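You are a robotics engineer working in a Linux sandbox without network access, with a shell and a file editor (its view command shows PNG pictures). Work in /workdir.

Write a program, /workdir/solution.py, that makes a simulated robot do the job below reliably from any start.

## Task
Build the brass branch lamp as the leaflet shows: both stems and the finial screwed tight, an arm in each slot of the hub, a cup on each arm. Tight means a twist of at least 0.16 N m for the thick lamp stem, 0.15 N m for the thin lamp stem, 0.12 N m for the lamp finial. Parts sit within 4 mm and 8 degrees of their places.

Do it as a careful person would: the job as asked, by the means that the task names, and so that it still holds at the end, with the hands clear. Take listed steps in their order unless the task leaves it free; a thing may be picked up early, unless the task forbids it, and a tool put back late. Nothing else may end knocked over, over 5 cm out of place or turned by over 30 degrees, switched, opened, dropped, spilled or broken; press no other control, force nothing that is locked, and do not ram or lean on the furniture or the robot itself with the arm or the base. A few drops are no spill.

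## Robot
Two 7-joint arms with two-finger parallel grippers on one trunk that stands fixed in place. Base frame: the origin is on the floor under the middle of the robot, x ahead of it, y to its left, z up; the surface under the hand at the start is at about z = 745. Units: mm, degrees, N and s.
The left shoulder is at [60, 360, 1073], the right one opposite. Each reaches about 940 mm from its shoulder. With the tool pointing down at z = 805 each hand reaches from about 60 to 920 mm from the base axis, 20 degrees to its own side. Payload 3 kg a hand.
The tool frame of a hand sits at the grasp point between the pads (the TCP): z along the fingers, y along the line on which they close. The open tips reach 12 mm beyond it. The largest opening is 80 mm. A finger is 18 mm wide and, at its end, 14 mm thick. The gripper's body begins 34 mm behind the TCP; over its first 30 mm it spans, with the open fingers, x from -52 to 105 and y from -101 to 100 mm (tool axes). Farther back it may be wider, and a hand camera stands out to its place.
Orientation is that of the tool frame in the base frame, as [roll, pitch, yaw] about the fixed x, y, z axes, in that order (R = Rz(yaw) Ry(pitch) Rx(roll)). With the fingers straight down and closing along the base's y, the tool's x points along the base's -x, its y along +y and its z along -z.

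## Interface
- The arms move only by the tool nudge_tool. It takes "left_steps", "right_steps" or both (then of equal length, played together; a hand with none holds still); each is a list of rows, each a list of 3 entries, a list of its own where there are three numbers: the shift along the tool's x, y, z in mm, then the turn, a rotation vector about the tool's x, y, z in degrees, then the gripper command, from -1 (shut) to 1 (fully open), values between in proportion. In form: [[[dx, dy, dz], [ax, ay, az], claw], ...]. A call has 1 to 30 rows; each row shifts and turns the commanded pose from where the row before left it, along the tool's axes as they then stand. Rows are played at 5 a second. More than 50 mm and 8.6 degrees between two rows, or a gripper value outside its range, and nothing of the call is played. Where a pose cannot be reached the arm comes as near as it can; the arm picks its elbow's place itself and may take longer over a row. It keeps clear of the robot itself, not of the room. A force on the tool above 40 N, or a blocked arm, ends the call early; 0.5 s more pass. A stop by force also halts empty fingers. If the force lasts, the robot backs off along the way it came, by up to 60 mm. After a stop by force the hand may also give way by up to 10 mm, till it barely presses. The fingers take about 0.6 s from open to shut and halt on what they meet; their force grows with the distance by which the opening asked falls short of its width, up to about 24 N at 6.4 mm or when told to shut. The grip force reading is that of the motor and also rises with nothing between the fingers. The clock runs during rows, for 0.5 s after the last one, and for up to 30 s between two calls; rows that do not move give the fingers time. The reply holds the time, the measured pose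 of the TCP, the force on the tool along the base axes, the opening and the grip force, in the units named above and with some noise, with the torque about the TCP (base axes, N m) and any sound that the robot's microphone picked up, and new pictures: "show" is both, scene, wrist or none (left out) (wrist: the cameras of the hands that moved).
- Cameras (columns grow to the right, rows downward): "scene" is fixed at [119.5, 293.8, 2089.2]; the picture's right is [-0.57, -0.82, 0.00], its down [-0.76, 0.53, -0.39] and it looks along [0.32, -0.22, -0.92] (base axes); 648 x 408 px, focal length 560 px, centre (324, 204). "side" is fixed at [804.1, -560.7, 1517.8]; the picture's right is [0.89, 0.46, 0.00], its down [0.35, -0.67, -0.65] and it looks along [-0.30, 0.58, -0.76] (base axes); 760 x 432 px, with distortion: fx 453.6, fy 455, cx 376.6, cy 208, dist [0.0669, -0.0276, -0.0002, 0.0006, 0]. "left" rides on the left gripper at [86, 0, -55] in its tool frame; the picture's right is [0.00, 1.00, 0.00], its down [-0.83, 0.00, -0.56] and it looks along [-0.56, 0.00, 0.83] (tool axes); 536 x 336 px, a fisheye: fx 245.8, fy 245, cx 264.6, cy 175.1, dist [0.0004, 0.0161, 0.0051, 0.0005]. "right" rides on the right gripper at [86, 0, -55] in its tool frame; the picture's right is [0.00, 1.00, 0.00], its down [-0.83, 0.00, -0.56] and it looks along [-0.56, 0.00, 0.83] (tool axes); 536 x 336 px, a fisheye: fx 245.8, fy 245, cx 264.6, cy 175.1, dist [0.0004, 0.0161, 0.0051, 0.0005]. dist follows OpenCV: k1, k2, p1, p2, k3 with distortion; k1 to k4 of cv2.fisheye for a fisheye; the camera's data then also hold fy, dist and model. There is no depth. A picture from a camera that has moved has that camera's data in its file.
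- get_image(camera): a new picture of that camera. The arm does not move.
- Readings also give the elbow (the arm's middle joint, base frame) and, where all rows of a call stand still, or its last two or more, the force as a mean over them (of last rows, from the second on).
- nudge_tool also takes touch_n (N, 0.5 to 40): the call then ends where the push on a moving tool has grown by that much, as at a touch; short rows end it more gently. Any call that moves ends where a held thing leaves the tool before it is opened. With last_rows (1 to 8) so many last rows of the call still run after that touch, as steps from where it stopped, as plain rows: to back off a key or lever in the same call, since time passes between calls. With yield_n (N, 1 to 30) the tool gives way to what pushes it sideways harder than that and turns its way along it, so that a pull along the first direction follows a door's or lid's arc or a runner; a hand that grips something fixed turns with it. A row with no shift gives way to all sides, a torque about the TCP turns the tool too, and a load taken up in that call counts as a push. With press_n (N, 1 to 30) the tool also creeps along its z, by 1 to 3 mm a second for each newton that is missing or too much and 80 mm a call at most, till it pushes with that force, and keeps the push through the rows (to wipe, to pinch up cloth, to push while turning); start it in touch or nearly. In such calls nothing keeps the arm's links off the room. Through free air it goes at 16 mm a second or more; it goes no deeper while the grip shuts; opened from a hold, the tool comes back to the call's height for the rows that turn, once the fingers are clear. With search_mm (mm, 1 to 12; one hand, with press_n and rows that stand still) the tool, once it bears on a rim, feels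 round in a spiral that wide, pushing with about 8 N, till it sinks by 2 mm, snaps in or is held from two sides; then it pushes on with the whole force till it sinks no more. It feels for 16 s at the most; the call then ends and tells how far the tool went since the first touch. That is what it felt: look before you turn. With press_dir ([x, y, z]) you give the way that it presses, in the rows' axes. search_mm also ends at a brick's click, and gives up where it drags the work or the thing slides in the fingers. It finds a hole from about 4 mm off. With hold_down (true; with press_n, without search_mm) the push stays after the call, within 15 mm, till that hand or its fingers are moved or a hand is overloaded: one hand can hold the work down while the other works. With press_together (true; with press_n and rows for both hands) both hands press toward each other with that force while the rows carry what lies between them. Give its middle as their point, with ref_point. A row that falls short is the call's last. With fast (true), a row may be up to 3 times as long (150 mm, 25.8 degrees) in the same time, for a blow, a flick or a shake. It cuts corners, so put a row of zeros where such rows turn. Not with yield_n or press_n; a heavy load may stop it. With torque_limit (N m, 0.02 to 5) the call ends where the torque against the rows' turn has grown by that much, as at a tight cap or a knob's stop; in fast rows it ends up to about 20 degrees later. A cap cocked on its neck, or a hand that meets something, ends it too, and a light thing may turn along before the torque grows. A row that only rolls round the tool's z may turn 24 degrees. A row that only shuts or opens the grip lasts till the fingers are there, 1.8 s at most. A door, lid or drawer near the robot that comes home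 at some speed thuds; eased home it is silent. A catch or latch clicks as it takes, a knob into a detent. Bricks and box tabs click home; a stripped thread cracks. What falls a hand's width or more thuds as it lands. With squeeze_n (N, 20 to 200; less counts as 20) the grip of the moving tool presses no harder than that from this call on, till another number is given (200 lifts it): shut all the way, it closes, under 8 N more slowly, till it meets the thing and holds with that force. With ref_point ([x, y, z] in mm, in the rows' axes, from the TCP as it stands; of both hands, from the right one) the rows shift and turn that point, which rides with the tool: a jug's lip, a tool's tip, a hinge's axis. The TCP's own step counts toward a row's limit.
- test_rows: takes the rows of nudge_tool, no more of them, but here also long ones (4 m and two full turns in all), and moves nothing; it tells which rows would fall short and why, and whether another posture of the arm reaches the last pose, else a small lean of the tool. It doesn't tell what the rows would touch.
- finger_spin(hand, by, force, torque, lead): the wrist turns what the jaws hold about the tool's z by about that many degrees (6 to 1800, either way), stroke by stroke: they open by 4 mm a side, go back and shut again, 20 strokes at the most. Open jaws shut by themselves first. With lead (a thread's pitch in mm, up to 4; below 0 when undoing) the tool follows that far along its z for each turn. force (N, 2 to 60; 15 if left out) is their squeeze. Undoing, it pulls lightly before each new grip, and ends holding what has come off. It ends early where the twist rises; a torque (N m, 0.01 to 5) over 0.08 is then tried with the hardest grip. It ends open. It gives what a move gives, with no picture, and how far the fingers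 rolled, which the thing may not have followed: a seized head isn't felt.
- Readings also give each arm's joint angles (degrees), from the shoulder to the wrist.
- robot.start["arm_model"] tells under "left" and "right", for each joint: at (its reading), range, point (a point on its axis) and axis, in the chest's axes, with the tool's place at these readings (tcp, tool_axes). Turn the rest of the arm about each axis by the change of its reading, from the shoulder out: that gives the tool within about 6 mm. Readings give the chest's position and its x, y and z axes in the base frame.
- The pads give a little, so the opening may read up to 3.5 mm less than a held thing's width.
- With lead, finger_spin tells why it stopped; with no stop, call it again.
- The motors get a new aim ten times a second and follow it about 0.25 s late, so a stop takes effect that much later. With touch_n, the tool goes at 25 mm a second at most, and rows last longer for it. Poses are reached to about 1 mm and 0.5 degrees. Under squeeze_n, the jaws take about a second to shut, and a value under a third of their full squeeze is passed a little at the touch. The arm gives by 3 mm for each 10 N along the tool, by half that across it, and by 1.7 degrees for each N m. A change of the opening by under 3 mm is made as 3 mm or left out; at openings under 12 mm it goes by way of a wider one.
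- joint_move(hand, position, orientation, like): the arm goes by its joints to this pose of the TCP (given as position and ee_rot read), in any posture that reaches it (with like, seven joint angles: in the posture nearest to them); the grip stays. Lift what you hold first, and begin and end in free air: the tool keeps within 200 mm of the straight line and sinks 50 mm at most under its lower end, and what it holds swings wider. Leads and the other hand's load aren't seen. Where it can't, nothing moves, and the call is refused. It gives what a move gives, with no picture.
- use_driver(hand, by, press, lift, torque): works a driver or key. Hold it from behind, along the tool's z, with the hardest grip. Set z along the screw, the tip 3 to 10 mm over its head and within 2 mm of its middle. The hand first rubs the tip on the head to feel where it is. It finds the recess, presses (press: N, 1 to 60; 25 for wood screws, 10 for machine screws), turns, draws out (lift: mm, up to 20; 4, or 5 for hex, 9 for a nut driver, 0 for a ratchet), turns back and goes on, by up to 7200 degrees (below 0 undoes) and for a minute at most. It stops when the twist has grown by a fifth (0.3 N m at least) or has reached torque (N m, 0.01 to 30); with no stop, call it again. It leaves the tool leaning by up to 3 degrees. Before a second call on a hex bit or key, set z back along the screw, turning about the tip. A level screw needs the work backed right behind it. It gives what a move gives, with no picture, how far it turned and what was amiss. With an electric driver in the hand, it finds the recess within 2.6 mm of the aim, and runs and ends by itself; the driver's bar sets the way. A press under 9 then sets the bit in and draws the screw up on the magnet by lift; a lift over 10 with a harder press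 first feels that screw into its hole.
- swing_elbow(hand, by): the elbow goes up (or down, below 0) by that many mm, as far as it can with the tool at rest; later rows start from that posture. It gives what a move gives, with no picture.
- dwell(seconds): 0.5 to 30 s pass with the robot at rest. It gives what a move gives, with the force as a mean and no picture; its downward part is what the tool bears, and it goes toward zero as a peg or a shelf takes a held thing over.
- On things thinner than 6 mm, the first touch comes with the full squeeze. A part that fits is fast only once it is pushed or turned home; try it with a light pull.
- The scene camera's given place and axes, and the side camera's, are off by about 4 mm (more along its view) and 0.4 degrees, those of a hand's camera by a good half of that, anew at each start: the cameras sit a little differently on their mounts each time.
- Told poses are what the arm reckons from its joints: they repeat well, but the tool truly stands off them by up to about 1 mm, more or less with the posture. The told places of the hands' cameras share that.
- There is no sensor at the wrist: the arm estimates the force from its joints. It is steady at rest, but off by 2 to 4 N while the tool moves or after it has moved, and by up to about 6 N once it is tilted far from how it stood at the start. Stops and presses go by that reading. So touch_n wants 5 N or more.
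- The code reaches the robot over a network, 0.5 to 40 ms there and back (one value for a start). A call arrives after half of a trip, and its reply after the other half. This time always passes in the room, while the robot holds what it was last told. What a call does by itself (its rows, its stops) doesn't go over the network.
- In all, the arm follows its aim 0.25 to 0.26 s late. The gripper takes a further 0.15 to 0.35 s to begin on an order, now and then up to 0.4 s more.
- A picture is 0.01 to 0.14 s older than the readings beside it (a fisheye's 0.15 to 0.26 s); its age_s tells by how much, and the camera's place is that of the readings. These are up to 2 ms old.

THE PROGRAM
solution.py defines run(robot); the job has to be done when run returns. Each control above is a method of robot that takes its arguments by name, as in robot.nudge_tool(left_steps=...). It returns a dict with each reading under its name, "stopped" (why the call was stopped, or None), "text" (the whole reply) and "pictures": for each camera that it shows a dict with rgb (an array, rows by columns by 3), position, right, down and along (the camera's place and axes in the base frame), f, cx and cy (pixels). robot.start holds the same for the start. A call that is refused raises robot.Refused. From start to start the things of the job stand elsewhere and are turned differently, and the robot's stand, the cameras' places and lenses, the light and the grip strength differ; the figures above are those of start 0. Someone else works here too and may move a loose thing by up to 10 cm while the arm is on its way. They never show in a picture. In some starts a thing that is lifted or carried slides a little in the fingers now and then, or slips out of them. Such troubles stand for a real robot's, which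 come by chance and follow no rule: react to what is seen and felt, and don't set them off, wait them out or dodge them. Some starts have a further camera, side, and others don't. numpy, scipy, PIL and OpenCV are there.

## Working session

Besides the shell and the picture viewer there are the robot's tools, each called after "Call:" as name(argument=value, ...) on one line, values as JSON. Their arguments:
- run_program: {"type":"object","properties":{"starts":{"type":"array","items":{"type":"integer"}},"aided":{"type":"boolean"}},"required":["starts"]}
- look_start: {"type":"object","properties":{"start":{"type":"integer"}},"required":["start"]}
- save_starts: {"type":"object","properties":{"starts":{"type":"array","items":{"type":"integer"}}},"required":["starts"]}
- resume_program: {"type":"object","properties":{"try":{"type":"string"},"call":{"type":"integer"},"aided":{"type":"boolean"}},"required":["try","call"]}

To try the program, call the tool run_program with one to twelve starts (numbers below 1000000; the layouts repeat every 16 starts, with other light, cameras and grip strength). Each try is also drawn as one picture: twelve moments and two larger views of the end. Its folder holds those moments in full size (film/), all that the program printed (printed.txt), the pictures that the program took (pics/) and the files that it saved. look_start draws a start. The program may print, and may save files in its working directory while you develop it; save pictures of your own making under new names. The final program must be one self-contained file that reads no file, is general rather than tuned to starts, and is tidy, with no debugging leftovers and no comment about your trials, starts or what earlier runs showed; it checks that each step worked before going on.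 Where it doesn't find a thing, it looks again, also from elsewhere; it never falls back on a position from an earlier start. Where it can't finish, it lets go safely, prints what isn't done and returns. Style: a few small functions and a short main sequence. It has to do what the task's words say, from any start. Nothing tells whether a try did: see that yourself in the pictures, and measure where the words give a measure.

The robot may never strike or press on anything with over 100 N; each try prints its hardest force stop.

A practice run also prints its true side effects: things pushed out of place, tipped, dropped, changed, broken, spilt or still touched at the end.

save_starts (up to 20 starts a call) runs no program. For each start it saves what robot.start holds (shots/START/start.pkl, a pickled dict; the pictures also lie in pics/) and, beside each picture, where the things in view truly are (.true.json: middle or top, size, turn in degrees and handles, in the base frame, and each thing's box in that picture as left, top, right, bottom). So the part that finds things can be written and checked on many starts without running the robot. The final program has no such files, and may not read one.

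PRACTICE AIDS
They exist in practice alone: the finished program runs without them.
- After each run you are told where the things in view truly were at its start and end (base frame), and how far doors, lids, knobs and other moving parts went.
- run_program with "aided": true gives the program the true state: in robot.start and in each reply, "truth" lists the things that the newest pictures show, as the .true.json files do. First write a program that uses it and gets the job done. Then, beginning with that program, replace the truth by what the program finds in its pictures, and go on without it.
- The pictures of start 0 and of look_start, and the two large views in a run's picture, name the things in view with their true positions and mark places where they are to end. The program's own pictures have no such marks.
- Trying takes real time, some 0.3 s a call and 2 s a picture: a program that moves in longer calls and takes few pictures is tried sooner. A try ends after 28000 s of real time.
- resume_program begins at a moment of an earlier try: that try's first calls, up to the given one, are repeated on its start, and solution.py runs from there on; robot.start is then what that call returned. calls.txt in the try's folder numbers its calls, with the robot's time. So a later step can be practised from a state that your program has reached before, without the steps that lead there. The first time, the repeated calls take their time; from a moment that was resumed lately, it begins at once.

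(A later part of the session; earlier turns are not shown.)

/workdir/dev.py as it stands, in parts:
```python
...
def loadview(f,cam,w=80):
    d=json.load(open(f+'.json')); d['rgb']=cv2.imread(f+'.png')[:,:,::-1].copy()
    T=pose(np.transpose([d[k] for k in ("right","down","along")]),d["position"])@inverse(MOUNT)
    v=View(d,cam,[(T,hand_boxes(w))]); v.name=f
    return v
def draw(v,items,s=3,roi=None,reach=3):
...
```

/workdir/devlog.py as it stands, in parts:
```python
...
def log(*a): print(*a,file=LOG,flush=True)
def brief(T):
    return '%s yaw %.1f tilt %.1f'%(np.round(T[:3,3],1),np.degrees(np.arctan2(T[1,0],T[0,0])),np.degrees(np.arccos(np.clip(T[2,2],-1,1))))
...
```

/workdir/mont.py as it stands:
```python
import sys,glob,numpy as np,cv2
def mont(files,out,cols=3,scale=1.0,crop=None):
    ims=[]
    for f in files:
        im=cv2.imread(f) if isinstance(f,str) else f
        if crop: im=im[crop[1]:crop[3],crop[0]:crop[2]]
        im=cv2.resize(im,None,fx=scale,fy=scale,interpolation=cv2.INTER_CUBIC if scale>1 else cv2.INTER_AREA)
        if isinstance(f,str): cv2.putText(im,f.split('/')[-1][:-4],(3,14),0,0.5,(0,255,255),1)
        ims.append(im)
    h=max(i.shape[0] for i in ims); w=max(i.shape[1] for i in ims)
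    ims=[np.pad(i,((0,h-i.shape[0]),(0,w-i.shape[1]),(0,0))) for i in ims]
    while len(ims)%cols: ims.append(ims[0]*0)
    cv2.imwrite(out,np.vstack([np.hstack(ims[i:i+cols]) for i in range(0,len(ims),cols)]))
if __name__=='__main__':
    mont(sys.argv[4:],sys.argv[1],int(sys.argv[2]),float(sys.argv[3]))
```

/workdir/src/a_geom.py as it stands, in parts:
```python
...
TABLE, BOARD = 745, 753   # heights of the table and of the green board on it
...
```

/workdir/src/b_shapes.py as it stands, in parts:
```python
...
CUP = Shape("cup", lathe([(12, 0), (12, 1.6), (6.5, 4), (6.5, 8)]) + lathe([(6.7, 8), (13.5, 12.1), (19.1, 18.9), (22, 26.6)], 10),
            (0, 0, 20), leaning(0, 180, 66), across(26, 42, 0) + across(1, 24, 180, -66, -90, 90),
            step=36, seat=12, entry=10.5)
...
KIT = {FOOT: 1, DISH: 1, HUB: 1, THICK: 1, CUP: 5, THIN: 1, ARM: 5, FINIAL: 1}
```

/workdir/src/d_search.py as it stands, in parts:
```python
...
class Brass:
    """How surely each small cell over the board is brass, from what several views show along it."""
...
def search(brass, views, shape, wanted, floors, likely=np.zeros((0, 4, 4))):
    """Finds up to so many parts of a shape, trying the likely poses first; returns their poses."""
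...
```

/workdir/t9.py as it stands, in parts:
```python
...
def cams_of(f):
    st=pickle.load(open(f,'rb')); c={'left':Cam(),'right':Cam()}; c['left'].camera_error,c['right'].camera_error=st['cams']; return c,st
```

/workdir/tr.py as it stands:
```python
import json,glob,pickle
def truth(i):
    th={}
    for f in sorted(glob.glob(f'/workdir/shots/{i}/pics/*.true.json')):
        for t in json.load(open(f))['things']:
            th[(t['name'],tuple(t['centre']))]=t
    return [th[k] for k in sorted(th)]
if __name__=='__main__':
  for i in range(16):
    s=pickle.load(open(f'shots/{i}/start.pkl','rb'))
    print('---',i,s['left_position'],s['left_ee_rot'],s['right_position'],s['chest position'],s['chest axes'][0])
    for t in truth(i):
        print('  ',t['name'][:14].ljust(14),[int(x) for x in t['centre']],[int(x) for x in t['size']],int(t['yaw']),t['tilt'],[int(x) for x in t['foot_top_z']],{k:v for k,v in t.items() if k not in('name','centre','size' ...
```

```bash
cd /workdir && cat v/alldiag.txt; for d in runs/026_*; do echo == $d; grep -E "survey|calibration|^board" $d/log.txt | awk '{$1=$1};1' | sed 's/survey //' | cut -c1-130; done | head -250; cat x_survey.py x_first.py x_resume.py x_wrap.py mkresume.py | cut -c1-250
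```

```text
--- start 0 [671. 79.]
mounted 16
 sim 1075 cpu 34 {}
--- start 1 [671. 79.]
mounted 16
 sim 1088 cpu 38 {}
--- start 2 [671. 129.]
mounted 16
 sim 1120 cpu 65 {}
--- start 3 [571. 79.]
mounted 16
 sim 1095 cpu 60 {}
--- start 4 [571. 79.]
mounted 16
 sim 1083 cpu 35 {}
--- start 5 [571. 79.]
mounted 16
 sim 1052 cpu 35 {}
--- start 6 [621. 29.]
mounted 16
 sim 1023 cpu 34 {}
--- start 7 [671. 79.]
 lamp [646.4 78.91] 10 least [np.int64(52), np.int64(52)] earlier False
 part [814.6 265.4 758.4] yaw 116.3 tilt 90.1
 left hold 19 least 18 room -0.5 ['dish* link9', 'leaflet hand-1']
 left hold 19 least 18 room -0.5 ['dish* link8', 'leaflet hand-1']
 left reachable 72 of 90
 right reachable 0 of 90
arm: no arm can be taken
 sim 872 cpu 25 {}
--- start 8 [621. 29.]
mounted 16
 sim 1006 cpu 35 {}
--- start 9 [671. -21.]
 lamp [645.87 -20.76] 15 least [np.int64(5), np.int64(5)] earlier False
 part [ 617.4 -141.6 753. ] yaw 42.3 tilt 0.1
 left hold 0 least 14 room -15.5 ['arm* hand-15', 'other link-34']
 left hold 0 least 14 room -15.5 ['arm* hand-15', 'other link-37']
 left reachable 30 of 30
 right hold 0 least 2 room -15.5 ['arm* hand-15']
 right hold 0 least 2 room -15.5 ['arm* hand-15']
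 right reachable 30 of 30
cup: no cup can be taken
 sim 1070 cpu 39 {(354, 'l', 'other'): -5.8, (356, 'l', 'other'): -7.0}
--- start 10 [571. 29.]
arm: the arm was not gripped
 sim 829 cpu 31 {(361, 'l', 'arm'): -4.6}
--- start 11 [671. 29.]
 caller hand_over left None 
 from [ 487.1 419.9 1070.5] yaw 102.0 tilt 180.0 [ -8. -20. -0. 140. 0. 60. -86.] [] 
 to [ 478.7 -237.5 982.6] yaw -150.0 tilt 80.0 [ 73. 60. 0. 67. -91. 106. -54.] [] 
 other [ 567.2 -175. 984.6] yaw 30.0 tilt 99.8 lamp [646.41 28.88]
arm: the left hand finds no clear route
 sim 780 cpu 59 {(247, 'r', 'other'): -9.8, (249, 'r', 'other'): -17.0}
--- start 12 [571. 129.]
 lamp [591.72 129.03] 10 least [np.int64(52), np.int64(52)] earlier False
 part [690.4 356.9 767. ] yaw -125.0 tilt 13.8
 left hold 12 least 23 room 0.1 ['blocks hand3', 'leaflet hand0']
 left hold 12 least 23 room 0.1 ['blocks hand3', 'leaflet hand0']
 left reachable 30 of 42
 right reachable 0 of 42
arm: no arm can be taken
 sim 817 cpu 34 {}
--- start 13 [621. 129.]
 caller park left None 
 from [ 470.5 -257.1 1046.8] yaw -150.0 tilt 78.0 [ 68. 58. 10. 64. -101. 112. -61.] [] 
 to [ 487.3 419.9 1070.7] yaw 126.5 tilt 180.0 [ -8. -20. 0. 140. 0. 60. -61.] [] 
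 other [ 501.2 -180. 1080.2] yaw 123.9 tilt 159.2 lamp [640.77 129.03]
arm: the left hand finds no clear route
 sim 801 cpu 23 {}
--- start 14 [571. 79.]
mounted 16
 sim 1101 cpu 38 {(365, 'r', 'other'): -4.7}
--- start 15 [621. 29.]
mounted 16
 sim 1047 cpu 40 {}
== runs/026_start16
calibration [ 2.5 -0.6 -1.7 -0. -0.2 -0. -2.9 -0.9 1. -0.2 0.1 -0. ]
board [668. 78.]
foot [690.4 79.4 753. ] yaw 0.0 tilt 0.0 | middle-truth [-0.6 0.4 0.5] true yaw -90.0 tilt 0
dish [596.7 440.2 752.7] yaw 25.5 tilt 0.3 | middle-truth [-0.4 1.1 -0.3] true yaw -173.0 tilt 0
hub [740.6 -61.1 753.2] yaw 36.1 tilt 0.1 | middle-truth [-0.4 -0.1 0.1] true yaw -90.0 tilt 0
thick stem [ 615.4 -119.1 770.5] yaw -72.5 tilt 89.8 | middle-truth [-0.3 -0.1 0.6] true yaw 11.0 tilt 90
cup [ 538.4 -208.1 753.2] yaw 3.8 tilt 0.1 | middle-truth [-0.6 -0. 0.5] true yaw 165.0 tilt 0
cup [ 550.4 -275.2 753.2] yaw 4.6 tilt 0.1 | middle-truth [-0.6 -0.2 0.5] true yaw -159.0 tilt 0
cup [ 650.3 -226.3 752.8] yaw 19.4 tilt 0.1 | middle-truth [-0.7 -0.3 0.1] true yaw 109.0 tilt 0
cup [ 736.6 -251.2 752.7] yaw 16.6 tilt 0.1 | middle-truth [-0.4 -0.1 0. ] true yaw -107.0 tilt 0
cup [ 736.5 -126.7 752.8] yaw 34.3 tilt 0.0 | middle-truth [-0.5 0.3 0.1] true yaw 16.0 tilt 0
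thin stem [613. -19.4 765.5] yaw 10.1 tilt 90.1 | middle-truth [-0.3 -0.1 0.4] true yaw -154.0 tilt 90
arm [605.8 276.3 776.3] yaw -89.9 tilt 1.8 | middle-truth [-0.2 0.9 0.3] true yaw -90.0 tilt 2
arm [661.2 276.5 775.9] yaw -90.1 tilt 1.8 | middle-truth [ 0.2 1.1 -0.1] true yaw -90.0 tilt 2
arm [716.4 276.4 776. ] yaw -89.9 tilt 1.9 | middle-truth [0.3 1. 0. ] true yaw -90.0 tilt 2
arm [771.3 276.3 776. ] yaw -89.9 tilt 1.9 | middle-truth [0.3 0.9 0. ] true yaw -90.0 tilt 2
arm [540.3 165.3 758.3] yaw 100.2 tilt 90.0 | middle-truth [-0.4 -0.3 0.2] true yaw 100.0 tilt 90
finial [ 549. -117.4 766.5] yaw -113.9 tilt 92.0 | middle-truth [-0.4 -0.5 0.6] true yaw 66.0 tilt 92
== runs/026_start17
calibration [ 2.6 -0.1 -5.7 -0.1 0.2 0.1 -1. -0.4 -4. -0.1 -0.1 0.1]
board [670. 78.]
foot [691.1 79.1 753. ] yaw 0.0 tilt 0.0 | middle-truth [0.1 0.1 0.5] true yaw -90.0 tilt 0
dish [562.2 411.8 752.9] yaw -5.1 tilt 0.3 | middle-truth [ 0.1 0.7 -0.1] true yaw 157.0 tilt 0
hub [ 765.2 -100.5 753.1] yaw 27.8 tilt 0.1 | middle-truth [ 0.2 -0.5 -0.1] true yaw -170.0 tilt 0
thick stem [ 577.2 -208.5 770.3] yaw -82.3 tilt 90.0 | middle-truth [-0.7 -0.3 0.3] true yaw 131.0 tilt 90
cup [ 528.3 -270.5 753.1] yaw 18.2 tilt 0.0 | middle-truth [-0.7 0.5 0.4] true yaw -35.0 tilt 0
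cup [536. -43.7 753.2] yaw 27.3 tilt 0.1 | middle-truth [-0. 0.3 0.5] true yaw 116.0 tilt 0
cup [ 515.6 -133.4 753.1] yaw 23.6 tilt 0.1 | middle-truth [-0.4 0.6 0.4] true yaw -103.0 tilt 0
cup [ 620.1 -283.5 752.8] yaw 25.6 tilt 0.0 | middle-truth [-0.9 0.5 0.1] true yaw -29.0 tilt 0
cup [ 743.8 -268.6 752.8] yaw 5.1 tilt 0.1 | middle-truth [-0.2 0.4 0.1] true yaw 166.0 tilt 0
thin stem [714.2 -93.2 765.3] yaw 32.3 tilt 90.2 | middle-truth [ 0.6 -0.2 0.1] true yaw -57.0 tilt 90
arm [716.8 276. 776. ] yaw -89.9 tilt 1.7 | middle-truth [ 0.8 0.6 -0. ] true yaw -90.0 tilt 2
arm [547.5 217. 758.6] yaw -156.1 tilt 90.0 | middle-truth [1. 0.6 0.5] true yaw -156.0 tilt 90
arm [522.3 75.9 755.4] yaw 16.8 tilt 89.9 | middle-truth [ 0.7 0.5 -0.7] true yaw 17.0 tilt 88
arm [790. 279.2 758.7] yaw -118.6 tilt 89.9 | middle-truth [ 0.8 -0.3 0.6] true yaw -119.0 tilt 90
arm [543.6 290. 767.2] yaw 162.3 tilt 14.1 | middle-truth [0.1 0.5 0.5] true yaw 162.0 tilt 14
finial [622.9 -93.3 766.1] yaw -36.0 tilt 92.1 | middle-truth [ 0.6 -0.2 0.2] true yaw 67.0 tilt 92
== runs/026_start18
calibration [ 0.6 -0.6 4.2 -0. 0.1 0.2 -1.2 1.1 -1.2 -0.2 0.2 0.1]
board [670. 128.]
foot [691.2 129.1 753. ] yaw 0.0 tilt 0.0 | middle-truth [0.2 0.1 0.5] true yaw -90.0 tilt 0
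dish [599.1 496. 752.8] yaw 13.4 tilt 0.2 | middle-truth [ 0. 1. -0.2] true yaw -148.0 tilt 0
hub [524.2 -46.3 753.1] yaw 38.4 tilt 0.1 | middle-truth [ 0.2 -0.3 -0. ] true yaw -16.0 tilt 0
thick stem [ 497.9 -183.8 770.5] yaw -36.3 tilt 90.0 | middle-truth [0.4 0.8 0.6] true yaw 53.0 tilt 89
cup [ 666. -223.6 753.2] yaw 39.1 tilt 0.0 | middle-truth [-0. 1.4 0.5] true yaw -86.0 tilt 0
cup [761.3 -0.3 753. ] yaw 26.6 tilt 0.1 | middle-truth [0.3 0.7 0.3] true yaw 45.0 tilt 0
cup [ 514.3 -148.6 752.9] yaw 12.0 tilt 0.0 | middle-truth [ 0.3 -0.6 0.2] true yaw -5.0 tilt 0
cup [ 746.2 -143.4 752.8] yaw 34.4 tilt 0.1 | middle-truth [0.2 0.7 0.1] true yaw 47.0 tilt 0
cup [ 739.1 -237.4 753. ] yaw 36.0 tilt 0.0 | middle-truth [0.1 0.6 0.3] true yaw 48.0 tilt 0
thin stem [706.2 -66.3 765.4] yaw -28.6 tilt 90.2 | middle-truth [0.7 0.1 0.2] true yaw 154.0 tilt 90
arm [661.7 326.4 775.9] yaw -90.0 tilt 1.8 | middle-truth [ 0.7 1. -0.1] true yaw -90.0 tilt 2
arm [716.9 326.3 775.9] yaw -89.8 tilt 1.9 | middle-truth [ 0.9 1. -0.1] true yaw -90.0 tilt 2
arm [585.7 260.8 758.4] yaw -147.0 tilt 89.9 | middle-truth [1.1 0.7 0.3] true yaw -147.0 tilt 90
arm [542.7 176.3 758.1] yaw -134.5 tilt 90.0 | middle-truth [ 0.9 0.4 -0. ] true yaw -135.0 tilt 90
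arm [523.4 381.2 755.2] yaw -123.2 tilt 89.8 | middle-truth [0.3 0.5 0.2] true yaw -123.0 tilt 90
finial [637.6 12.7 766.3] yaw 49.7 tilt 92.0 | middle-truth [0.2 0.4 0.4] true yaw -130.0 tilt 92
== runs/026_start20
calibration [-0. 0. -1.4 0.1 0.1 0.3 -1.8 -1.9 -2.9 0. -0.2 0.1]
board [568. 76.]
foot [590.9 79. 753. ] yaw 0.0 tilt 0.0 | middle-truth [-0.1 0. 0.5] true yaw -90.0 tilt 0
dish [521.9 388.9 752.8] yaw 28.8 tilt 0.2 | middle-truth [-0.1 -0.1 -0.2] true yaw 82.0 tilt 0
hub [597.1 -61.2 753.2] yaw -6.4 tilt 0.1 | middle-truth [ 0. -0.2 0.1] true yaw 156.0 tilt 0
thick stem [ 649.8 -244.4 770.7] yaw -136.3 tilt 90.0 | middle-truth [0.4 0. 0.7] true yaw -52.0 tilt 90
cup [ 425.9 -166.9 753.1] yaw 5.3 tilt 0.1 | middle-truth [-0.1 0.1 0.4] true yaw -157.0 tilt 0
cup [ 500.4 -270.8 753.2] yaw 35.7 tilt 0.1 | middle-truth [-0.6 0.2 0.5] true yaw -90.0 tilt 0
cup [ 552.6 -232.2 753.1] yaw 15.1 tilt 0.0 | middle-truth [-0.4 -0.2 0.4] true yaw -76.0 tilt 0
cup [ 660.9 -164.2 752.9] yaw -1.4 tilt 0.0 | middle-truth [-0.1 -0.2 0.2] true yaw 123.0 tilt 0
cup [ 541.7 -148.8 753.1] yaw 12.9 tilt 0.0 | middle-truth [-0.3 0.2 0.4] true yaw 69.0 tilt 0
thin stem [ 531.1 -111.3 753. ] yaw 19.1 tilt 0.1 | middle-truth [ 0. -0.3 0.1] true yaw -90.0 tilt 0
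arm [461.9 244.6 758.3] yaw -94.9 tilt 90.0 | middle-truth [ 0.1 -0.8 0.1] true yaw -95.0 tilt 90
arm [416.5 283.5 758.3] yaw 120.1 tilt 90.0 | middle-truth [ 0.3 -0.9 0.2] true yaw 120.0 tilt 90
arm [485.5 148.2 757.3] yaw -149.2 tilt 90.0 | middle-truth [ 1. 0. -0.8] true yaw -149.0 tilt 90
arm [484.9 314.5 778. ] yaw 175.9 tilt 90.1 | middle-truth [ 0.6 -0.7 -0.1] true yaw 176.0 tilt 90
arm [635.8 333.1 771.7] yaw -39.9 tilt 2.1 | middle-truth [ 0.6 1.1 -2.3] true yaw -40.0 tilt 2
finial [435.8 -70.4 766.2] yaw -74.7 tilt 92.0 | middle-truth [ 0.5 -0.4 0.3] true yaw -178.0 tilt 92
== runs/026_start22
calibration [-0. 1.6 6.9 0.1 0.4 -0.1 -3.5 -1.1 -0.4 -0. 0.3 0.1]
board [618. 28.]
foot [640.9 28.9 753. ] yaw 0.0 tilt 0.0 | middle-truth [-0.1 -0.1 0.5] true yaw -90.0 tilt 0
dish [509.6 380.7 752.8] yaw 1.8 tilt 0.1 | middle-truth [-0.4 0.7 -0.2] true yaw -16.0 tilt 0
hub [ 650.7 -122.3 753.6] yaw 74.3 tilt 0.1 | middle-truth [-0.3 -0.3 0.5] true yaw 92.0 tilt 0
thick stem [ 510. -300. 771.1] yaw -168.6 tilt 90.2 | middle-truth [-0.8 -0.5 0.9] true yaw 100.0 tilt 90
cup [ 471.6 -297.3 753.3] yaw 24.0 tilt 0.1 | middle-truth [-0.5 -0.3 0.6] true yaw -138.0 tilt 0
cup [ 461.5 -206.1 753.4] yaw -4.2 tilt 0.1 | middle-truth [-0.5 -0.1 0.7] true yaw 14.0 tilt 0
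cup [ 702.9 -220.4 752.9] yaw -8.4 tilt 0.1 | middle-truth [-0.1 -0.4 0.2] true yaw 149.0 tilt 0
cup [ 590.3 -241.4 753. ] yaw 35.3 tilt 0.0 | middle-truth [-0.7 -0.4 0.3] true yaw -90.0 tilt 0
thin stem [ 721. -323.2 765.6] yaw 156.3 tilt 90.0 | middle-truth [-0. -1. 0.6] true yaw 110.0 tilt 90
arm [666.3 226. 776.1] yaw -89.9 tilt 1.9 | middle-truth [0.3 0.6 0.1] true yaw -90.0 tilt 2
arm [721.3 226. 776. ] yaw -90.1 tilt 1.8 | middle-truth [ 0.3 0.7 -0. ] true yaw -90.0 tilt 2
arm [474.1 51.7 758.3] yaw -85.0 tilt 90.0 | middle-truth [-0. 0.3 0.2] true yaw -85.0 tilt 90
arm [697.1 320.1 758.8] yaw -3.4 tilt 90.0 | middle-truth [0.5 0.2 0.7] true yaw -4.0 tilt 90
arm [458.9 125.1 754.8] yaw -1.4 tilt 91.1 | middle-truth [-0.6 0.2 0.3] true yaw -1.0 tilt 90
finial [ 502.8 -168.7 766.5] yaw 158.6 tilt 92.0 | middle-truth [ 0. -0.4 0.7] true yaw 56.0 tilt 92
== runs/026_start23
calibration [ 2.5 5.2 -3.5 -0. -0. 0. -1.7 1.6 1.1 -0.3 0.1 0.1]
board [668. 76.]
foot [690.3 79. 753. ] yaw 0.0 tilt 0.0 | middle-truth [-0.7 0. 0.5] true yaw -90.0 tilt 0
dish [577.5 436.5 752.7] yaw 31.7 tilt 0.3 | middle-truth [-0.5 0.4 -0.3] true yaw 50.0 tilt 0
hub [706.4 -79.2 753.2] yaw 27.0 tilt 0.2 | middle-truth [-0.7 -0.2 0.1] true yaw 45.0 tilt 0
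thick stem [ 591.1 -234.9 770.5] yaw -179.1 tilt 90.1 | middle-truth [-1. -0.3 0.4] true yaw 91.0 tilt 90
cup [ 534.1 -193.7 753. ] yaw 37.0 tilt 0.0 | middle-truth [-0.9 0.3 0.3] true yaw 92.0 tilt 0
cup [ 562.6 -287.4 753. ] yaw 2.6 tilt 0.0 | middle-truth [-1.4 0.6 0.3] true yaw 163.0 tilt 0
cup [ 687.3 -288. 753.1] yaw 13.6 tilt 0.2 | middle-truth [-1.7 1. 0.4] true yaw -6.0 tilt 0
cup [ 728.2 -165.3 752.9] yaw 22.9 tilt 0.1 | middle-truth [-0.8 0.7 0.2] true yaw -25.0 tilt 0
cup [ 639.5 -191.8 752.8] yaw 0.5 tilt 0.1 | middle-truth [-1.5 -0.8 0.1] true yaw -90.0 tilt 0
thin stem [636. -77.8 765.5] yaw -47.4 tilt 90.3 | middle-truth [-0.4 -0.7 0.3] true yaw 45.0 tilt 90
arm [605.6 275.9 776.2] yaw -89.9 tilt 1.9 | middle-truth [-0.4 0.5 0.2] true yaw -90.0 tilt 2
arm [514.4 226. 755.8] yaw 35.6 tilt 84.6 | middle-truth [-1. 0.1 0.6] true yaw 36.0 tilt 85
arm [527. 175.4 758.4] yaw -99.0 tilt 90.0 | middle-truth [-0.7 0. 0.3] true yaw -99.0 tilt 90
arm [813.5 265.7 758.3] yaw 116.7 tilt 90.0 | middle-truth [ 0.2 -0.8 0.2] true yaw 117.0 tilt 90
arm [797.1 430.2 758.2] yaw -140.6 tilt 89.8 | middle-truth [0.4 0.2 0.1] true yaw -140.0 tilt 87
finial [ 597.4 -122.8 766.3] yaw -115.9 tilt 92.0 | middle-truth [-1.1 -0.3 0.5] true yaw 141.0 tilt 92
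== runs/026_start24
calibration [-1. -1.1 -1.4 -0. -0.1 0.3 -3.6 0.8 1.2 -0.1 -0.3 0.4]
board [622. 26.]
foot [641.3 28.9 753. ] yaw 0.0 tilt 0.0 | middle-truth [ 0.3 -0.1 0.5] true yaw -90.0 tilt 0
dish [539.1 379.4 752.8] yaw 18.6 tilt 0.1 | middle-truth [ 0.1 0.3 -0.2] true yaw -36.0 tilt 0
hub [ 705.4 -218.1 753.2] yaw 27.0 tilt 0.1 | middle-truth [ 0.4 -0.1 0. ] true yaw -171.0 tilt 0
thick stem [ 521.2 -101.1 753.1] yaw 15.1 tilt 0.1 | middle-truth [ 0.2 -0.2 -0.1] true yaw -90.0 tilt 0
cup [ 470.9 -230.9 753. ] yaw 39.5 tilt 0.1 | middle-truth [-0.1 0.1 0.3] true yaw -87.0 tilt 0
cup [ 503.6 -332.2 753.1] yaw 30.0 tilt 0.0 | middle-truth [-0.4 -0.2 0.4] true yaw 49.0 tilt 0
cup [ 461.7 -161.9 753. ] yaw 20.4 tilt 0.0 | middle-truth [-0.3 0.1 0.3] true yaw -106.0 tilt 0
cup [ 553.7 -147.5 752.9] yaw -2.0 tilt 0.2 | middle-truth [-0.3 0.5 0.2] true yaw -20.0 tilt 0
cup [ 630.5 -320.5 753. ] yaw 1.0 tilt 0.1 | middle-truth [-0.6 0.5 0.3] true yaw -90.0 tilt 0
thin stem [ 670.7 -393.5 765.1] yaw 167.6 tilt 90.0 | middle-truth [-0.2 -0.4 0.1] true yaw 0.0 tilt 90
arm [722.1 225.5 776. ] yaw -89.9 tilt 1.8 | middle-truth [1.1 0.2 0. ] true yaw -90.0 tilt 2
arm [489.1 117.4 758.3] yaw 43.7 tilt 89.9 | middle-truth [ 0.8 -0.8 1.1] true yaw 44.0 tilt 78
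arm [466.4 149.5 756.2] yaw 46.6 tilt 82.7 | middle-truth [ 0.2 -0.7 -0. ] true yaw 46.0 tilt 83
arm [516.5 6.9 758.9] yaw 171.4 tilt 89.9 | middle-truth [ 1.1 -0.4 0.8] true yaw 171.0 tilt 90
arm [739.7 363.3 758.5] yaw -90.3 tilt 90.0 | middle-truth [ 0.8 -0. 0.4] true yaw -91.0 tilt 90
finial [ 556.8 -226.8 766.1] yaw -175.7 tilt 92.0 | middle-truth [0.6 0.1 0.3] true yaw 82.0 tilt 92
== runs/026_start25
calibration [ 3.9 2.2 1.3 -0. 0.1 -0.1 -2.9 0.5 -1.9 -0.1 0. 0.2]
board [668. -22.]
foot [690.7 -21.7 753. ] yaw 0.0 tilt 0.0 | middle-truth [-0.3 -0.7 0.5] true yaw -90.0 tilt 0
dish [626.9 337.2 752.9] yaw 18.5 tilt 0.2 | middle-truth [-0.1 0.2 -0.1] true yaw -179.0 tilt 0
hub [ 740.9 -143.2 753.1] yaw 23.2 tilt 0.0 | middle-truth [-0.2 -1.2 -0.1] true yaw -31.0 tilt 0
thick stem [ 570.6 -151.4 753.1] yaw 8.0 tilt 0.1 | middle-truth [-0.3 -0.4 -0.1] true yaw -90.0 tilt 0
cup [ 548. -309.7 753. ] yaw 24.9 tilt 0.0 | middle-truth [-1. -0.7 0.3] true yaw 79.0 tilt 0
cup [ 617.2 -142.6 752.9] yaw 42.1 tilt 0.1 | middle-truth [-0.9 -0.6 0.2] true yaw 170.0 tilt 0
cup [ 620.7 -287.8 752.9] yaw 18.4 tilt 0.1 | middle-truth [-1.3 -0.8 0.2] true yaw -107.0 tilt 0
cup [ 761. -352.6 752.9] yaw 38.0 tilt 0.1 | middle-truth [-1. -1.6 0.2] true yaw -88.0 tilt 0
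cup [ 720.4 -292.3 752.8] yaw 35.7 tilt 0.1 | middle-truth [-0.6 -1.3 0.1] true yaw -90.0 tilt 0
thin stem [ 648.9 -399.8 765.4] yaw -7.4 tilt 90.1 | middle-truth [-0.6 -1.6 0.3] true yaw 171.0 tilt 90
arm [605.9 175.7 776.3] yaw -90.0 tilt 1.8 | middle-truth [-0.1 0.4 0.3] true yaw -90.0 tilt 2
arm [661.3 175.7 775.8] yaw -89.9 tilt 1.9 | middle-truth [ 0.3 0.4 -0.2] true yaw -90.0 tilt 2
arm [716.5 175.3 775.8] yaw -90.1 tilt 1.8 | middle-truth [ 0.5 -0.1 -0.2] true yaw -90.0 tilt 2
arm [771.5 175.2 775.7] yaw -89.9 tilt 1.8 | middle-truth [ 0.4 -0.1 -0.3] true yaw -90.0 tilt 2
arm [531.3 168.9 758.7] yaw 126.8 tilt 90.0 | middle-truth [ 0.2 -0.5 0.6] true yaw 127.0 tilt 90
finial [ 777. -289.1 766. ] yaw 31.9 tilt 92.0 | middle-truth [-0.3 -1.7 0.2] true yaw -148.0 tilt 92
== runs/026_start26
calibration [ 0.3 1.3 1. 0.1 0.1 0. -0.4 0.8 -1.6 -0. 0. 0. ]
board [568. 28.]
foot [590.9 29.2 753. ] yaw 0.0 tilt 0.0 | middle-truth [-0.1 0.2 0.5] true yaw -90.0 tilt 0
dish [506.3 379.8 752.7] yaw 32.2 tilt 0.2 | middle-truth [ 0.2 0.8 -0.3] true yaw 86.0 tilt 0
hub [ 603. -135.2 753.3] yaw -27.5 tilt 0.1 | middle-truth [-0. -0.2 0.2] true yaw -81.0 tilt 0
thick stem [ 495.8 -186.1 770.6] yaw -94.5 tilt 90.0 | middle-truth [0.6 0.6 0.6] true yaw -70.0 tilt 90
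cup [ 414.5 -298.9 753.3] yaw 9.7 tilt 0.1 | middle-truth [-0.5 0.1 0.6] true yaw 100.0 tilt 0
cup [ 500.3 -320.7 753.2] yaw 35.7 tilt 0.1 | middle-truth [-0.7 0.4 0.5] true yaw -90.0 tilt 0
cup [517.8 -98.6 753.1] yaw 17.5 tilt 0.1 | middle-truth [-0.2 0.4 0.4] true yaw 179.0 tilt 0
cup [ 540.4 -240.9 752.9] yaw 35.7 tilt 0.1 | middle-truth [-0.6 0.1 0.2] true yaw -90.0 tilt 0
cup [ 669.8 -284.2 752.9] yaw 42.6 tilt 0.1 | middle-truth [-0.2 -0.2 0.2] true yaw -155.0 tilt 0
thin stem [ 557.7 -276.8 765.5] yaw 179.7 tilt 90.2 | middle-truth [-0.2 -0.3 0.4] true yaw 6.0 tilt 90
arm [451.1 226.3 775.9] yaw -89.8 tilt 1.9 | middle-truth [ 0.1 1. -0.1] true yaw -90.0 tilt 2
arm [616.6 226.1 775.9] yaw -89.9 tilt 1.8 | middle-truth [ 0.6 0.8 -0.1] true yaw -90.0 tilt 2
arm [459.3 110.3 758.3] yaw 170.6 tilt 90.0 | middle-truth [ 0.9 -0. 0.2] true yaw 170.0 tilt 90
arm [525. 289.7 758.5] yaw -45.8 tilt 90.0 | middle-truth [-0.1 0.9 0.4] true yaw -46.0 tilt 90
arm [702.7 299.8 758.1] yaw -95.1 tilt 90.1 | middle-truth [ 0.8 0.5 -0. ] true yaw -96.0 tilt 90
finial [ 662.2 -223.9 766.2] yaw -4.2 tilt 92.0 | middle-truth [ 0.3 -0.1 0.3] true yaw 176.0 tilt 92
== runs/026_start28
calibration [-0. 1.5 -5.6 0.1 0.2 -0. 0.4 -1.6 2.2 -0.3 0.2 -0. ]
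board [568. 126.]
foot [590.9 128.7 753. ] yaw 0.0 tilt 0.0 | middle-truth [-0.1 -0.3 0.5] true yaw -90.0 tilt 0
dish [524.8 452.2 752.6] yaw 8.1 tilt 0.3 | middle-truth [ 0.8 0.1 -0.4] true yaw -154.0 tilt 0
hub [591.9 -41.3 753.3] yaw 3.7 tilt 0.4 | middle-truth [-0.2 -0.3 0.2] true yaw 166.0 tilt 0
thick stem [433.7 19.2 770.1] yaw -148.0 tilt 90.0 | middle-truth [-0.4 0.8 0.1] true yaw 66.0 tilt 90
cup [ 416.4 -211.7 753.1] yaw 40.9 tilt 0.1 | middle-truth [-0.6 0.3 0.4] true yaw -157.0 tilt 0
cup [ 497.8 -232.8 752.9] yaw 3.5 tilt 0.1 | middle-truth [-1.1 0.2 0.2] true yaw 134.0 tilt 0
cup [ 538.6 -159.4 752.9] yaw 12.9 tilt 0.1 | middle-truth [-1.4 0.6 0.2] true yaw 67.0 tilt 0
cup [ 665.8 -230.4 752.9] yaw 2.5 tilt 0.1 | middle-truth [-1.2 -0.4 0.2] true yaw 128.0 tilt 0
cup [ 630.3 -153.6 752.9] yaw -0.0 tilt 0.1 | middle-truth [ 0.3 -0.6 0.2] true yaw -54.0 tilt 0
thin stem [661.8 -18.3 765.3] yaw 111.0 tilt 90.0 | middle-truth [-0.5 0. 0.3] true yaw 12.0 tilt 90
arm [561.9 325.4 775.8] yaw -90.2 tilt 1.8 | middle-truth [ 0.9 0. -0.2] true yaw -90.0 tilt 2
arm [617. 325. 775.7] yaw -90.0 tilt 1.7 | middle-truth [ 1. -0.3 -0.3] true yaw -90.0 tilt 2
arm [426.4 319.4 757.8] yaw -25.0 tilt 90.1 | middle-truth [0.9 0.2 0.6] true yaw -25.0 tilt 94
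arm [458.6 141.3 758.3] yaw -123.7 tilt 90.0 | middle-truth [0.6 0.7 0.2] true yaw -123.0 tilt 90
arm [690. 356.1 766.9] yaw -124.7 tilt 13.9 | middle-truth [ 0.9 -0.6 0.2] true yaw -125.0 tilt 14
finial [454.1 -94.9 766.2] yaw -65.4 tilt 92.0 | middle-truth [ 0.2 -0.2 0.3] true yaw 37.0 tilt 92
== runs/026_start30
calibration [ 2.4 0.2 2. -0. -0. 0.2 -1.3 2.3 3.1 -0.1 0.3 0.1]
board [568. 78.]
foot [590.8 79.4 753. ] yaw 0.0 tilt 0.0 | middle-truth [-0.2 0.4 0.5] true yaw -90.0 tilt 0
dish [526.5 399. 752.8] yaw 28.0 tilt 0.2 | middle-truth [-0.5 1. -0.2] true yaw -27.0 tilt 0
hub [663.1 -46.1 752.9] yaw -11.1 tilt 0.1 | middle-truth [ 0.1 -0.1 -0.2] true yaw -65.0 tilt 0
thick stem [554.6 -61.1 770. ] yaw -25.6 tilt 90.1 | middle-truth [ 0.4 0.3 -0.1] true yaw -121.0 tilt 90
cup [ 439.8 -200.8 752.9] yaw 18.7 tilt 0.0 | middle-truth [-0.2 0.2 0.2] true yaw -179.0 tilt 0
cup [ 474.4 -289. 753. ] yaw 4.1 tilt 0.0 | middle-truth [-0.6 1. 0.3] true yaw 127.0 tilt 0
cup [ 580.5 -270.3 752.9] yaw 36.7 tilt 0.1 | middle-truth [-0.5 0.7 0.2] true yaw -90.0 tilt 0
cup [ 573.9 -178.2 752.9] yaw -1.0 tilt 0.1 | middle-truth [-0.1 -0.2 0.2] true yaw 53.0 tilt 0
cup [ 658.6 -178.7 752.6] yaw 24.0 tilt 0.0 | middle-truth [-0.4 0.3 -0.1] true yaw 45.0 tilt 0
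thin stem [ 555.6 -139.8 764.9] yaw -148.6 tilt 90.1 | middle-truth [-0.4 -0.6 -0.2] true yaw 38.0 tilt 90
arm [616. 276.2 776. ] yaw -89.9 tilt 1.7 | middle-truth [0. 0.8 0. ] true yaw -90.0 tilt 2
arm [671.1 276. 775.9] yaw -89.9 tilt 1.7 | middle-truth [ 0.1 0.7 -0.1] true yaw -90.0 tilt 2
arm [519.2 279.4 758.6] yaw 8.8 tilt 90.2 | middle-truth [-0.5 0.2 0.5] true yaw 9.0 tilt 90
arm [417.6 131.2 757.5] yaw -57.4 tilt 104.8 | middle-truth [-0.3 0.6 0.2] true yaw -57.0 tilt 105
arm [420.3 216.1 767. ] yaw 97.4 tilt 13.9 | middle-truth [0.6 1.5 0.3] true yaw 97.0 tilt 14
finial [ 687.6 -273.2 765.8] yaw -6.8 tilt 92.0 | middle-truth [-0.1 -0.2 0. ] true yaw 172.0 tilt 92
== runs/026_start31
calibration [ 1.6 0.2 -0.2 0.3 -0.1 -0.3 -3.3 1.3 -5. 0. 0.2 -0.1]
board [618. 26.]
foot [641.3 29.2 753. ] yaw 0.0 tilt 0.0 | middle-truth [0.3 0.2 0.5] true yaw -90.0 tilt 0
dish [591.6 359.6 752.9] yaw 36.7 tilt 0.2 | middle-truth [ 0.6 0.6 -0.1] true yaw -90.0 tilt 0
hub [ 585.5 -102.9 753.3] yaw -15.3 tilt 0.2 | middle-truth [0.5 0.1 0.1] true yaw 3.0 tilt 0
thick stem [ 483.1 -205.4 770.7] yaw -147.9 tilt 90.1 | middle-truth [ 0.7 -0.1 0.7] true yaw 127.0 tilt 90
cup [ 470. -338.3 753.2] yaw 39.0 tilt 0.1 | middle-truth [0. 0.7 0.5] true yaw 165.0 tilt 0
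cup [ 597.1 -182.1 753. ] yaw 31.2 tilt 0.2 | middle-truth [0.1 0.9 0.3] true yaw -97.0 tilt 0
cup [ 696.5 -238.6 752.8] yaw 17.8 tilt 0.1 | middle-truth [0.5 0.4 0.1] true yaw -109.0 tilt 0
cup [ 687.6 -323.3 752.7] yaw 2.7 tilt 0.1 | middle-truth [ 0.7 -0.3 0. ] true yaw 55.0 tilt 0
cup [ 710.2 -163.9 752.8] yaw 9.0 tilt 0.1 | middle-truth [0.1 0.2 0.1] true yaw -8.0 tilt 0
thin stem [ 666. -216.4 765.1] yaw -159.0 tilt 90.0 | middle-truth [0.6 0. 0.1] true yaw 130.0 tilt 90
arm [556.6 226.1 776.5] yaw -89.9 tilt 1.9 | middle-truth [0.6 0.8 0.5] true yaw -90.0 tilt 2
arm [611.8 225.9 776. ] yaw -89.9 tilt 1.8 | middle-truth [0.8 0.6 0. ] true yaw -90.0 tilt 2
arm [479.9 162. 758.5] yaw 134.4 tilt 90.0 | middle-truth [ 2. -0.2 0.3] true yaw 134.0 tilt 90
arm [469.7 114.8 756.4] yaw -26.9 tilt 95.4 | middle-truth [ 0.3 -0.4 0.1] true yaw -27.0 tilt 95
arm [688.3 290.3 758.3] yaw 106.7 tilt 90.1 | middle-truth [ 0.7 -0.3 0.2] true yaw 107.0 tilt 90
finial [ 496.9 -275.5 766.1] yaw 0.4 tilt 92.0 | middle-truth [1. 0.3 0.3] true yaw 104.0 tilt 92
def finish(bench):
    checkpoint(bench); print(len(bench.lamp),len(bench.loose))
def recover(bench):
    raise SystemExit('stop at first trouble')

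import pickle,base64
STATES=pickle.loads(base64.b64decode('gASVwToAAAAAAABdlCh9lCiMBWJvYXJklIwWbnVtcHkuX2NvcmUubXVsdGlhcnJheZSMDF9yZWNvbnN0cnVjdJSTlIwFbnVtcHmUjAduZGFycmF5lJOUSwCFlEMBYpSHlFKUKEsBSwKFlGgGjAVkdHlwZZSTlIwCZjiUiYiHlFKUKEsDjAE8lE5OTkr/////Sv////9LAHSUYolDEAAA
def run(robot):
    warnings.simplefilter("ignore")
    r=robot.dwell(seconds=0.5); st=min(STATES,key=lambda s:abs(s['t']+0.8-r['t']))
    CALLS[0]=st['call']+1; log('RESUME',st['call'],st['t'],r['t'])
    robot.start=dict(r,arm_model=st['model'])
    bench=Bench.__new__(Bench); bench.hands=left,right=Hand(robot,'left'),Hand(robot,'right'); left.other,right.other=right,left
    SH={s.name:s for s in KIT}
    bench.board=st['board']; bench.loose=[Part(SH[n],T) for n,T in st['loose']]; bench.lamp=[]
    for n,T,c in st['lamp']: bench.lamp.append(Part(SH[n],T,None if c is None else bench.lamp[c]))
    for h,c,o in zip(bench.hands,st['cams'],st['open']): h.camera_error=c; h.opening=o
    finish(bench)
_run=run
class Spy:
    def __init__(s,r): s.r=r; s.start=r.start; s.Refused=r.Refused
    def __getattr__(s,k):
        f=getattr(s.r,k)
        def g(**a):
            r=f(**a)
            if r.get('truth'):
                LASTTRUTH[0]=r['truth']
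            return r
        return g
def run(robot):
    try: _run(Spy(robot))
    except BaseException as e:
        import traceback; log(traceback.format_exc()); print('ENDED',repr(e)[:200])
"""python3 mkresume.py run:call ...  -> x_resume.py"""
import sys,pickle,base64
states=[]
for a in sys.argv[1:]:
    r,c=a.split(':'); st=pickle.load(open(f'runs/{r}/state{c}.pkl','rb'))
    st['t']=[float(l.split()[1]) for l in open(f'runs/{r}/calls.txt') if l.split()[0]==c][0]; st['call']=int(c)
    s0=pickle.load(open('shots/0/start.pkl','rb'))
    states.append(st)
open('x_resume.py','w').write('''
import pickle,base64
STATES=pickle.loads(base64.b64decode(%r))
def run(robot):
    warnings.simplefilter("ignore")
    r=robot.dwell(seconds=0.5); st=min(STATES,key=lambda s:abs(s['t']+0.8-r['t']))
    CALLS[0]=st['call']+1; log('RESUME',st['call'],st['t'],r['t'])
    robot.start=dict(r,arm_model=st['model'])
    bench=Bench.__new__(Bench); bench.hands=left,right=Hand(robot,'left'),Hand(robot,'right'); left.other,right.other=right,left
    SH={s.name:s for s in KIT}
    bench.board=st['board']; bench.loose=[Part(SH[n],T) for n,T in st['loose']]; bench.lamp=[]
    for n,T,c in st['lamp']: bench.lamp.append(Part(SH[n],T,None if c is None else bench.lamp[c]))
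    for h,c,o in zip(bench.hands,st['cams'],st['open']): h.camera_error=c; h.opening=o
    finish(bench)
'''%base64.b64encode(pickle.dumps(states)).decode())
```

```bash
cd /workdir && ls runs/026_start22 runs/026_start22/pics; python3 -c "
from tr import truth
for t in truth(6): print(t['name'],t['centre'],t['yaw'],t['tilt'])
"; cat t9.py | head -50; cat dev.py; cat lg.sh
```

```text
runs/026_start22:
calls.txt
film
film.png
log.txt
pics
printed.txt
solution.py
state25.pkl

runs/026_start22/pics:
000_left.json
000_left.png
000_right.json
000_right.png
000_scene.json
000_scene.png
000_side.json
000_side.png
002_left.json
002_left.png
004_left.json
004_left.png
007_left.json
007_left.png
009_left.json
009_left.png
012_left.json
012_left.png
015_left.json
015_left.png
018_right.json
018_right.png
021_right.json
021_right.png
023_right.json
023_right.png
025_right.json
025_right.png
028_right.json
028_right.png
031_right.json
031_right.png
lamp arm [458.0, 125.0, 754.0] -1.0 90
lamp arm [474.0, 53.0, 758.0] -85.0 90
lamp arm [666.0, 227.0, 776.0] -90.0 2
lamp arm [695.0, 320.0, 758.0] -4.0 90
lamp arm [721.0, 227.0, 776.0] -90.0 2
lamp finial [525.0, -177.0, 765.0] 56.0 92
lamp foot [641.0, 29.0, 773.0] -90.0 0
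slotted lamp hub [651.0, -122.0, 764.0] 92.0 0
thick lamp stem [555.0, -292.0, 770.0] 100.0 90
thin lamp stem [676.0, -336.0, 765.0] 110.0 90
top dish [510.0, 380.0, 765.0] -16.0 0
wick cup [462.0, -206.0, 766.0] 14.0 0
wick cup [472.0, -297.0, 766.0] -138.0 0
wick cup [591.0, -241.0, 766.0] -90.0 0
wick cup [631.0, -321.0, 766.0] -90.0 0
wick cup [703.0, -220.0, 766.0] 149.0 0
from dev import *
import re
def rv(run,n,cams,w,other=None):
    f=glob.glob(f'runs/{run}/pics/{n:03d}_*.png')[0][:-4]; k=f.split('_')[-1]
    d=json.load(open(f+'.json')); d['rgb']=cv2.imread(f+'.png')[:,:,::-1].copy()
    T=pose(np.transpose([d[k] for k in ("right","down","along")]),d["position"])@inverse(MOUNT)
    return View(d,cams[k],[(T,hand_boxes(w))]+([(other[0],hand_boxes(other[1]))] if other else [])),T
def tool(p,e): return pose(Rotation.from_euler('xyz',e,degrees=True).as_matrix(),p)
def cams_of(f):
    st=pickle.load(open(f,'rb')); c={'left':Cam(),'right':Cam()}; c['left'].camera_error,c['right'].camera_error=st['cams']; return c,st
import glob,json,pickle,sys,os
def source(last='z'):
    return ''.join(open(f).read() for f in sorted(glob.glob('/workdir/src/*.py')) if os.path.basename(f)[0]<=last)
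exec(compile(source(os.environ.get('LAST','z')),'<src>','exec'))
LOGNAME=os.environ.get('LOGNAME_','/dev/stdout'); exec(open('/workdir/devlog.py').read())
from tr import truth
from mont import mont
np.set_printoptions(precision=2,suppress=True,linewidth=170)
class Cam:
    def __init__(s,e=None): s.camera_error=np.eye(4) if e is None else changed(np.array(e))
def loadview(f,cam,w=80):
    d=json.load(open(f+'.json')); d['rgb']=cv2.imread(f+'.png')[:,:,::-1].copy()
    T=pose(np.transpose([d[k] for k in ("right","down","along")]),d["position"])@inverse(MOUNT)
    v=View(d,cam,[(T,hand_boxes(w))]); v.name=f
    return v
def draw(v,items,s=3,roi=None,reach=3):
    im=cv2.resize((255*(np.clip(v.layers[...,2::-1],0,255)/255)**.7*(0.6+0.4*v.open[...,None])).astype('uint8'),None,fx=s,fy=s,interpolation=cv2.INTER_CUBIC)
    for sh,T in items:
        if not measure(v,sh,T,reach)[0].size: continue
        px,n,e,w=measure.last
        for p,nn,ee,ww in zip(px,n,e,w):
            cv2.circle(im,tuple(np.rint((p+.5)*s-.5).astype(int)),1 if s>2 else 0,(255,255,0) if ww>0 and abs(ee)<1.3 else (0,0,255),-1)
    if roi is not None:
        c=np.rint(v.project(np.array(roi[0],float))*s).astype(int); h=roi[1]
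        im=np.pad(im,((1000,1000),(1000,1000),(0,0)))[c[1]+1000-h:c[1]+1000+h,c[0]+1000-h:c[0]+1000+h]
    return im
def dataset(s):
    cams={'left':Cam(),'right':Cam()}
    vs={n:[loadview(f[:-4],cams[n]) for f in sorted(glob.glob(f'runs/010_start{s}/pics/0*_{n}.png'))[1:9]] for n in cams}
    b=[float(x) for x in open(f'runs/010_start{s}/printed.txt').readline().split()[-2:]]
    return cams,vs,np.array(b)
def tmatch(s,k,c):
    k=k.split()[0]
    ts=[t for t in truth(s%16) if k in t['name'].replace('lamp ','').split()]
    if not ts: return None
    return min(ts,key=lambda t:norm(np.array(t['centre'])-c))
# lg.sh run from-pattern [lines] : compact log view
sed -n "/$2/,\$p" runs/$1/log.txt | grep -v "PIC" | sed -e 's/stops so far: [0-9]*, the hardest at [0-9]* N//' -e 's/ M \[[^]]*\]//' -e 's/np.float64//g' -e 's/\([0-9]\.[0-9][0-9]\)[0-9]\{3,\}/\1/g' -e 's/stopped in row \([0-9]*\) ([a-z]* hand): the force on the tool changed.*/TOUCH\1/' -e 's/  */ /g' -e 's/\[ /[/g' -e 's/, / /g' | { if [ -z "$Q" ]; then sed 's/ q \[[^]]*\]//'; else cat; fi; } | { if [ -n "$S" ]; then grep -v "^ #\|travel"; else cat; fi; } | head -${3:-100} | cut -c1-${W:-200}
```

```bash
cd /workdir && cat > t12.py <<'E'
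from t9 import *
run=sys.argv[1]
cams,st=cams_of(glob.glob(f'runs/{run}/state*.pkl')[0])
fs=sorted(glob.glob(f'runs/{run}/pics/0*_*.png')); fs=[f for f in fs if not f.split('/')[-1].startswith('000')][:12]
vs=[loadview(f[:-4],cams[f.split('_')[-1][:-4]]) for f in fs]
views=vs[:4]+vs[6:10]
brass=Brass(views,st['board'])
SH={s.name:s for s in KIT}
for shape,count in KIT.items():
    search.log.clear()
    r=search(brass,views,shape,count,[BOARD])
    if shape is CUP:
        for l in search.log: print(brief(l[1]),l[2],l[3])
ims=[draw(v,[(SH[n],T) for n,T in st['loose']],2) for v in views[4:]]
cv2.imwrite('v/a.png',np.vstack([np.hstack(ims[:2]),np.hstack(ims[2:])]))
E
python3 t12.py 026_start22; grep -i "cup" runs/026_start22/printed.txt | head
```

```text
[ 471.6 -297.3  753.3] yaw 24.0 tilt 0.1 [0.85, 0.87, 0.87, 0.57, 0.62, 0.57, 0.59, 0.64] 0.9490261733531953
[ 461.5 -206.1  753.4] yaw -4.2 tilt 0.1 [0.84, 0.86, 0.85, 0.49, 0.49, 0.5, 0.51, 0.43] 0.9382532358169556
[ 702.9 -220.5  752.8] yaw 24.5 tilt 0.1 [0.75, 0.75, 0.76, 0.45, 0.58] 0.741433072090149
[ 590.3 -241.4  753. ] yaw 35.3 tilt 0.0 [0.64, 0.63, 0.63, 0.49, 0.47, 0.46, 0.43, 0.47] 0.737484347820282
[ 629.7 -321.2  753.3] yaw 34.5 tilt 0.2 [0.56, 0.53, 0.56, 0.54, 0.43, 0.51, 0.5, 0.56] 0.6134043455123902
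[ 533.7 -178.4  761.4] yaw -175.2 tilt 60.6 [0.27, 0.18, 0.23, 0.28, 0.17, 0.25, 0.26, 0.39] 0.4911808371543884
[ 630.5 -321.7  753.4] yaw -0.3 tilt 3.1 [0.54, 0.43, 0.44, 0.48, 0.57, 0.38, 0.54, 0.48] 0.4255011975765228
[ 534.7 -177.3  761.8] yaw -168.7 tilt 64.6 [0.32, 0.32, 0.28, 0.19, 0.23, 0.23, 0.23, 0.29] 0.42333459854125977
[ 628.9 -307.5  764.1] yaw -79.3 tilt 66.0 [0.53, 0.5, 0.53, 0.5, 0.54, 0.56, 0.39, 0.45] 0.4110254645347595
```

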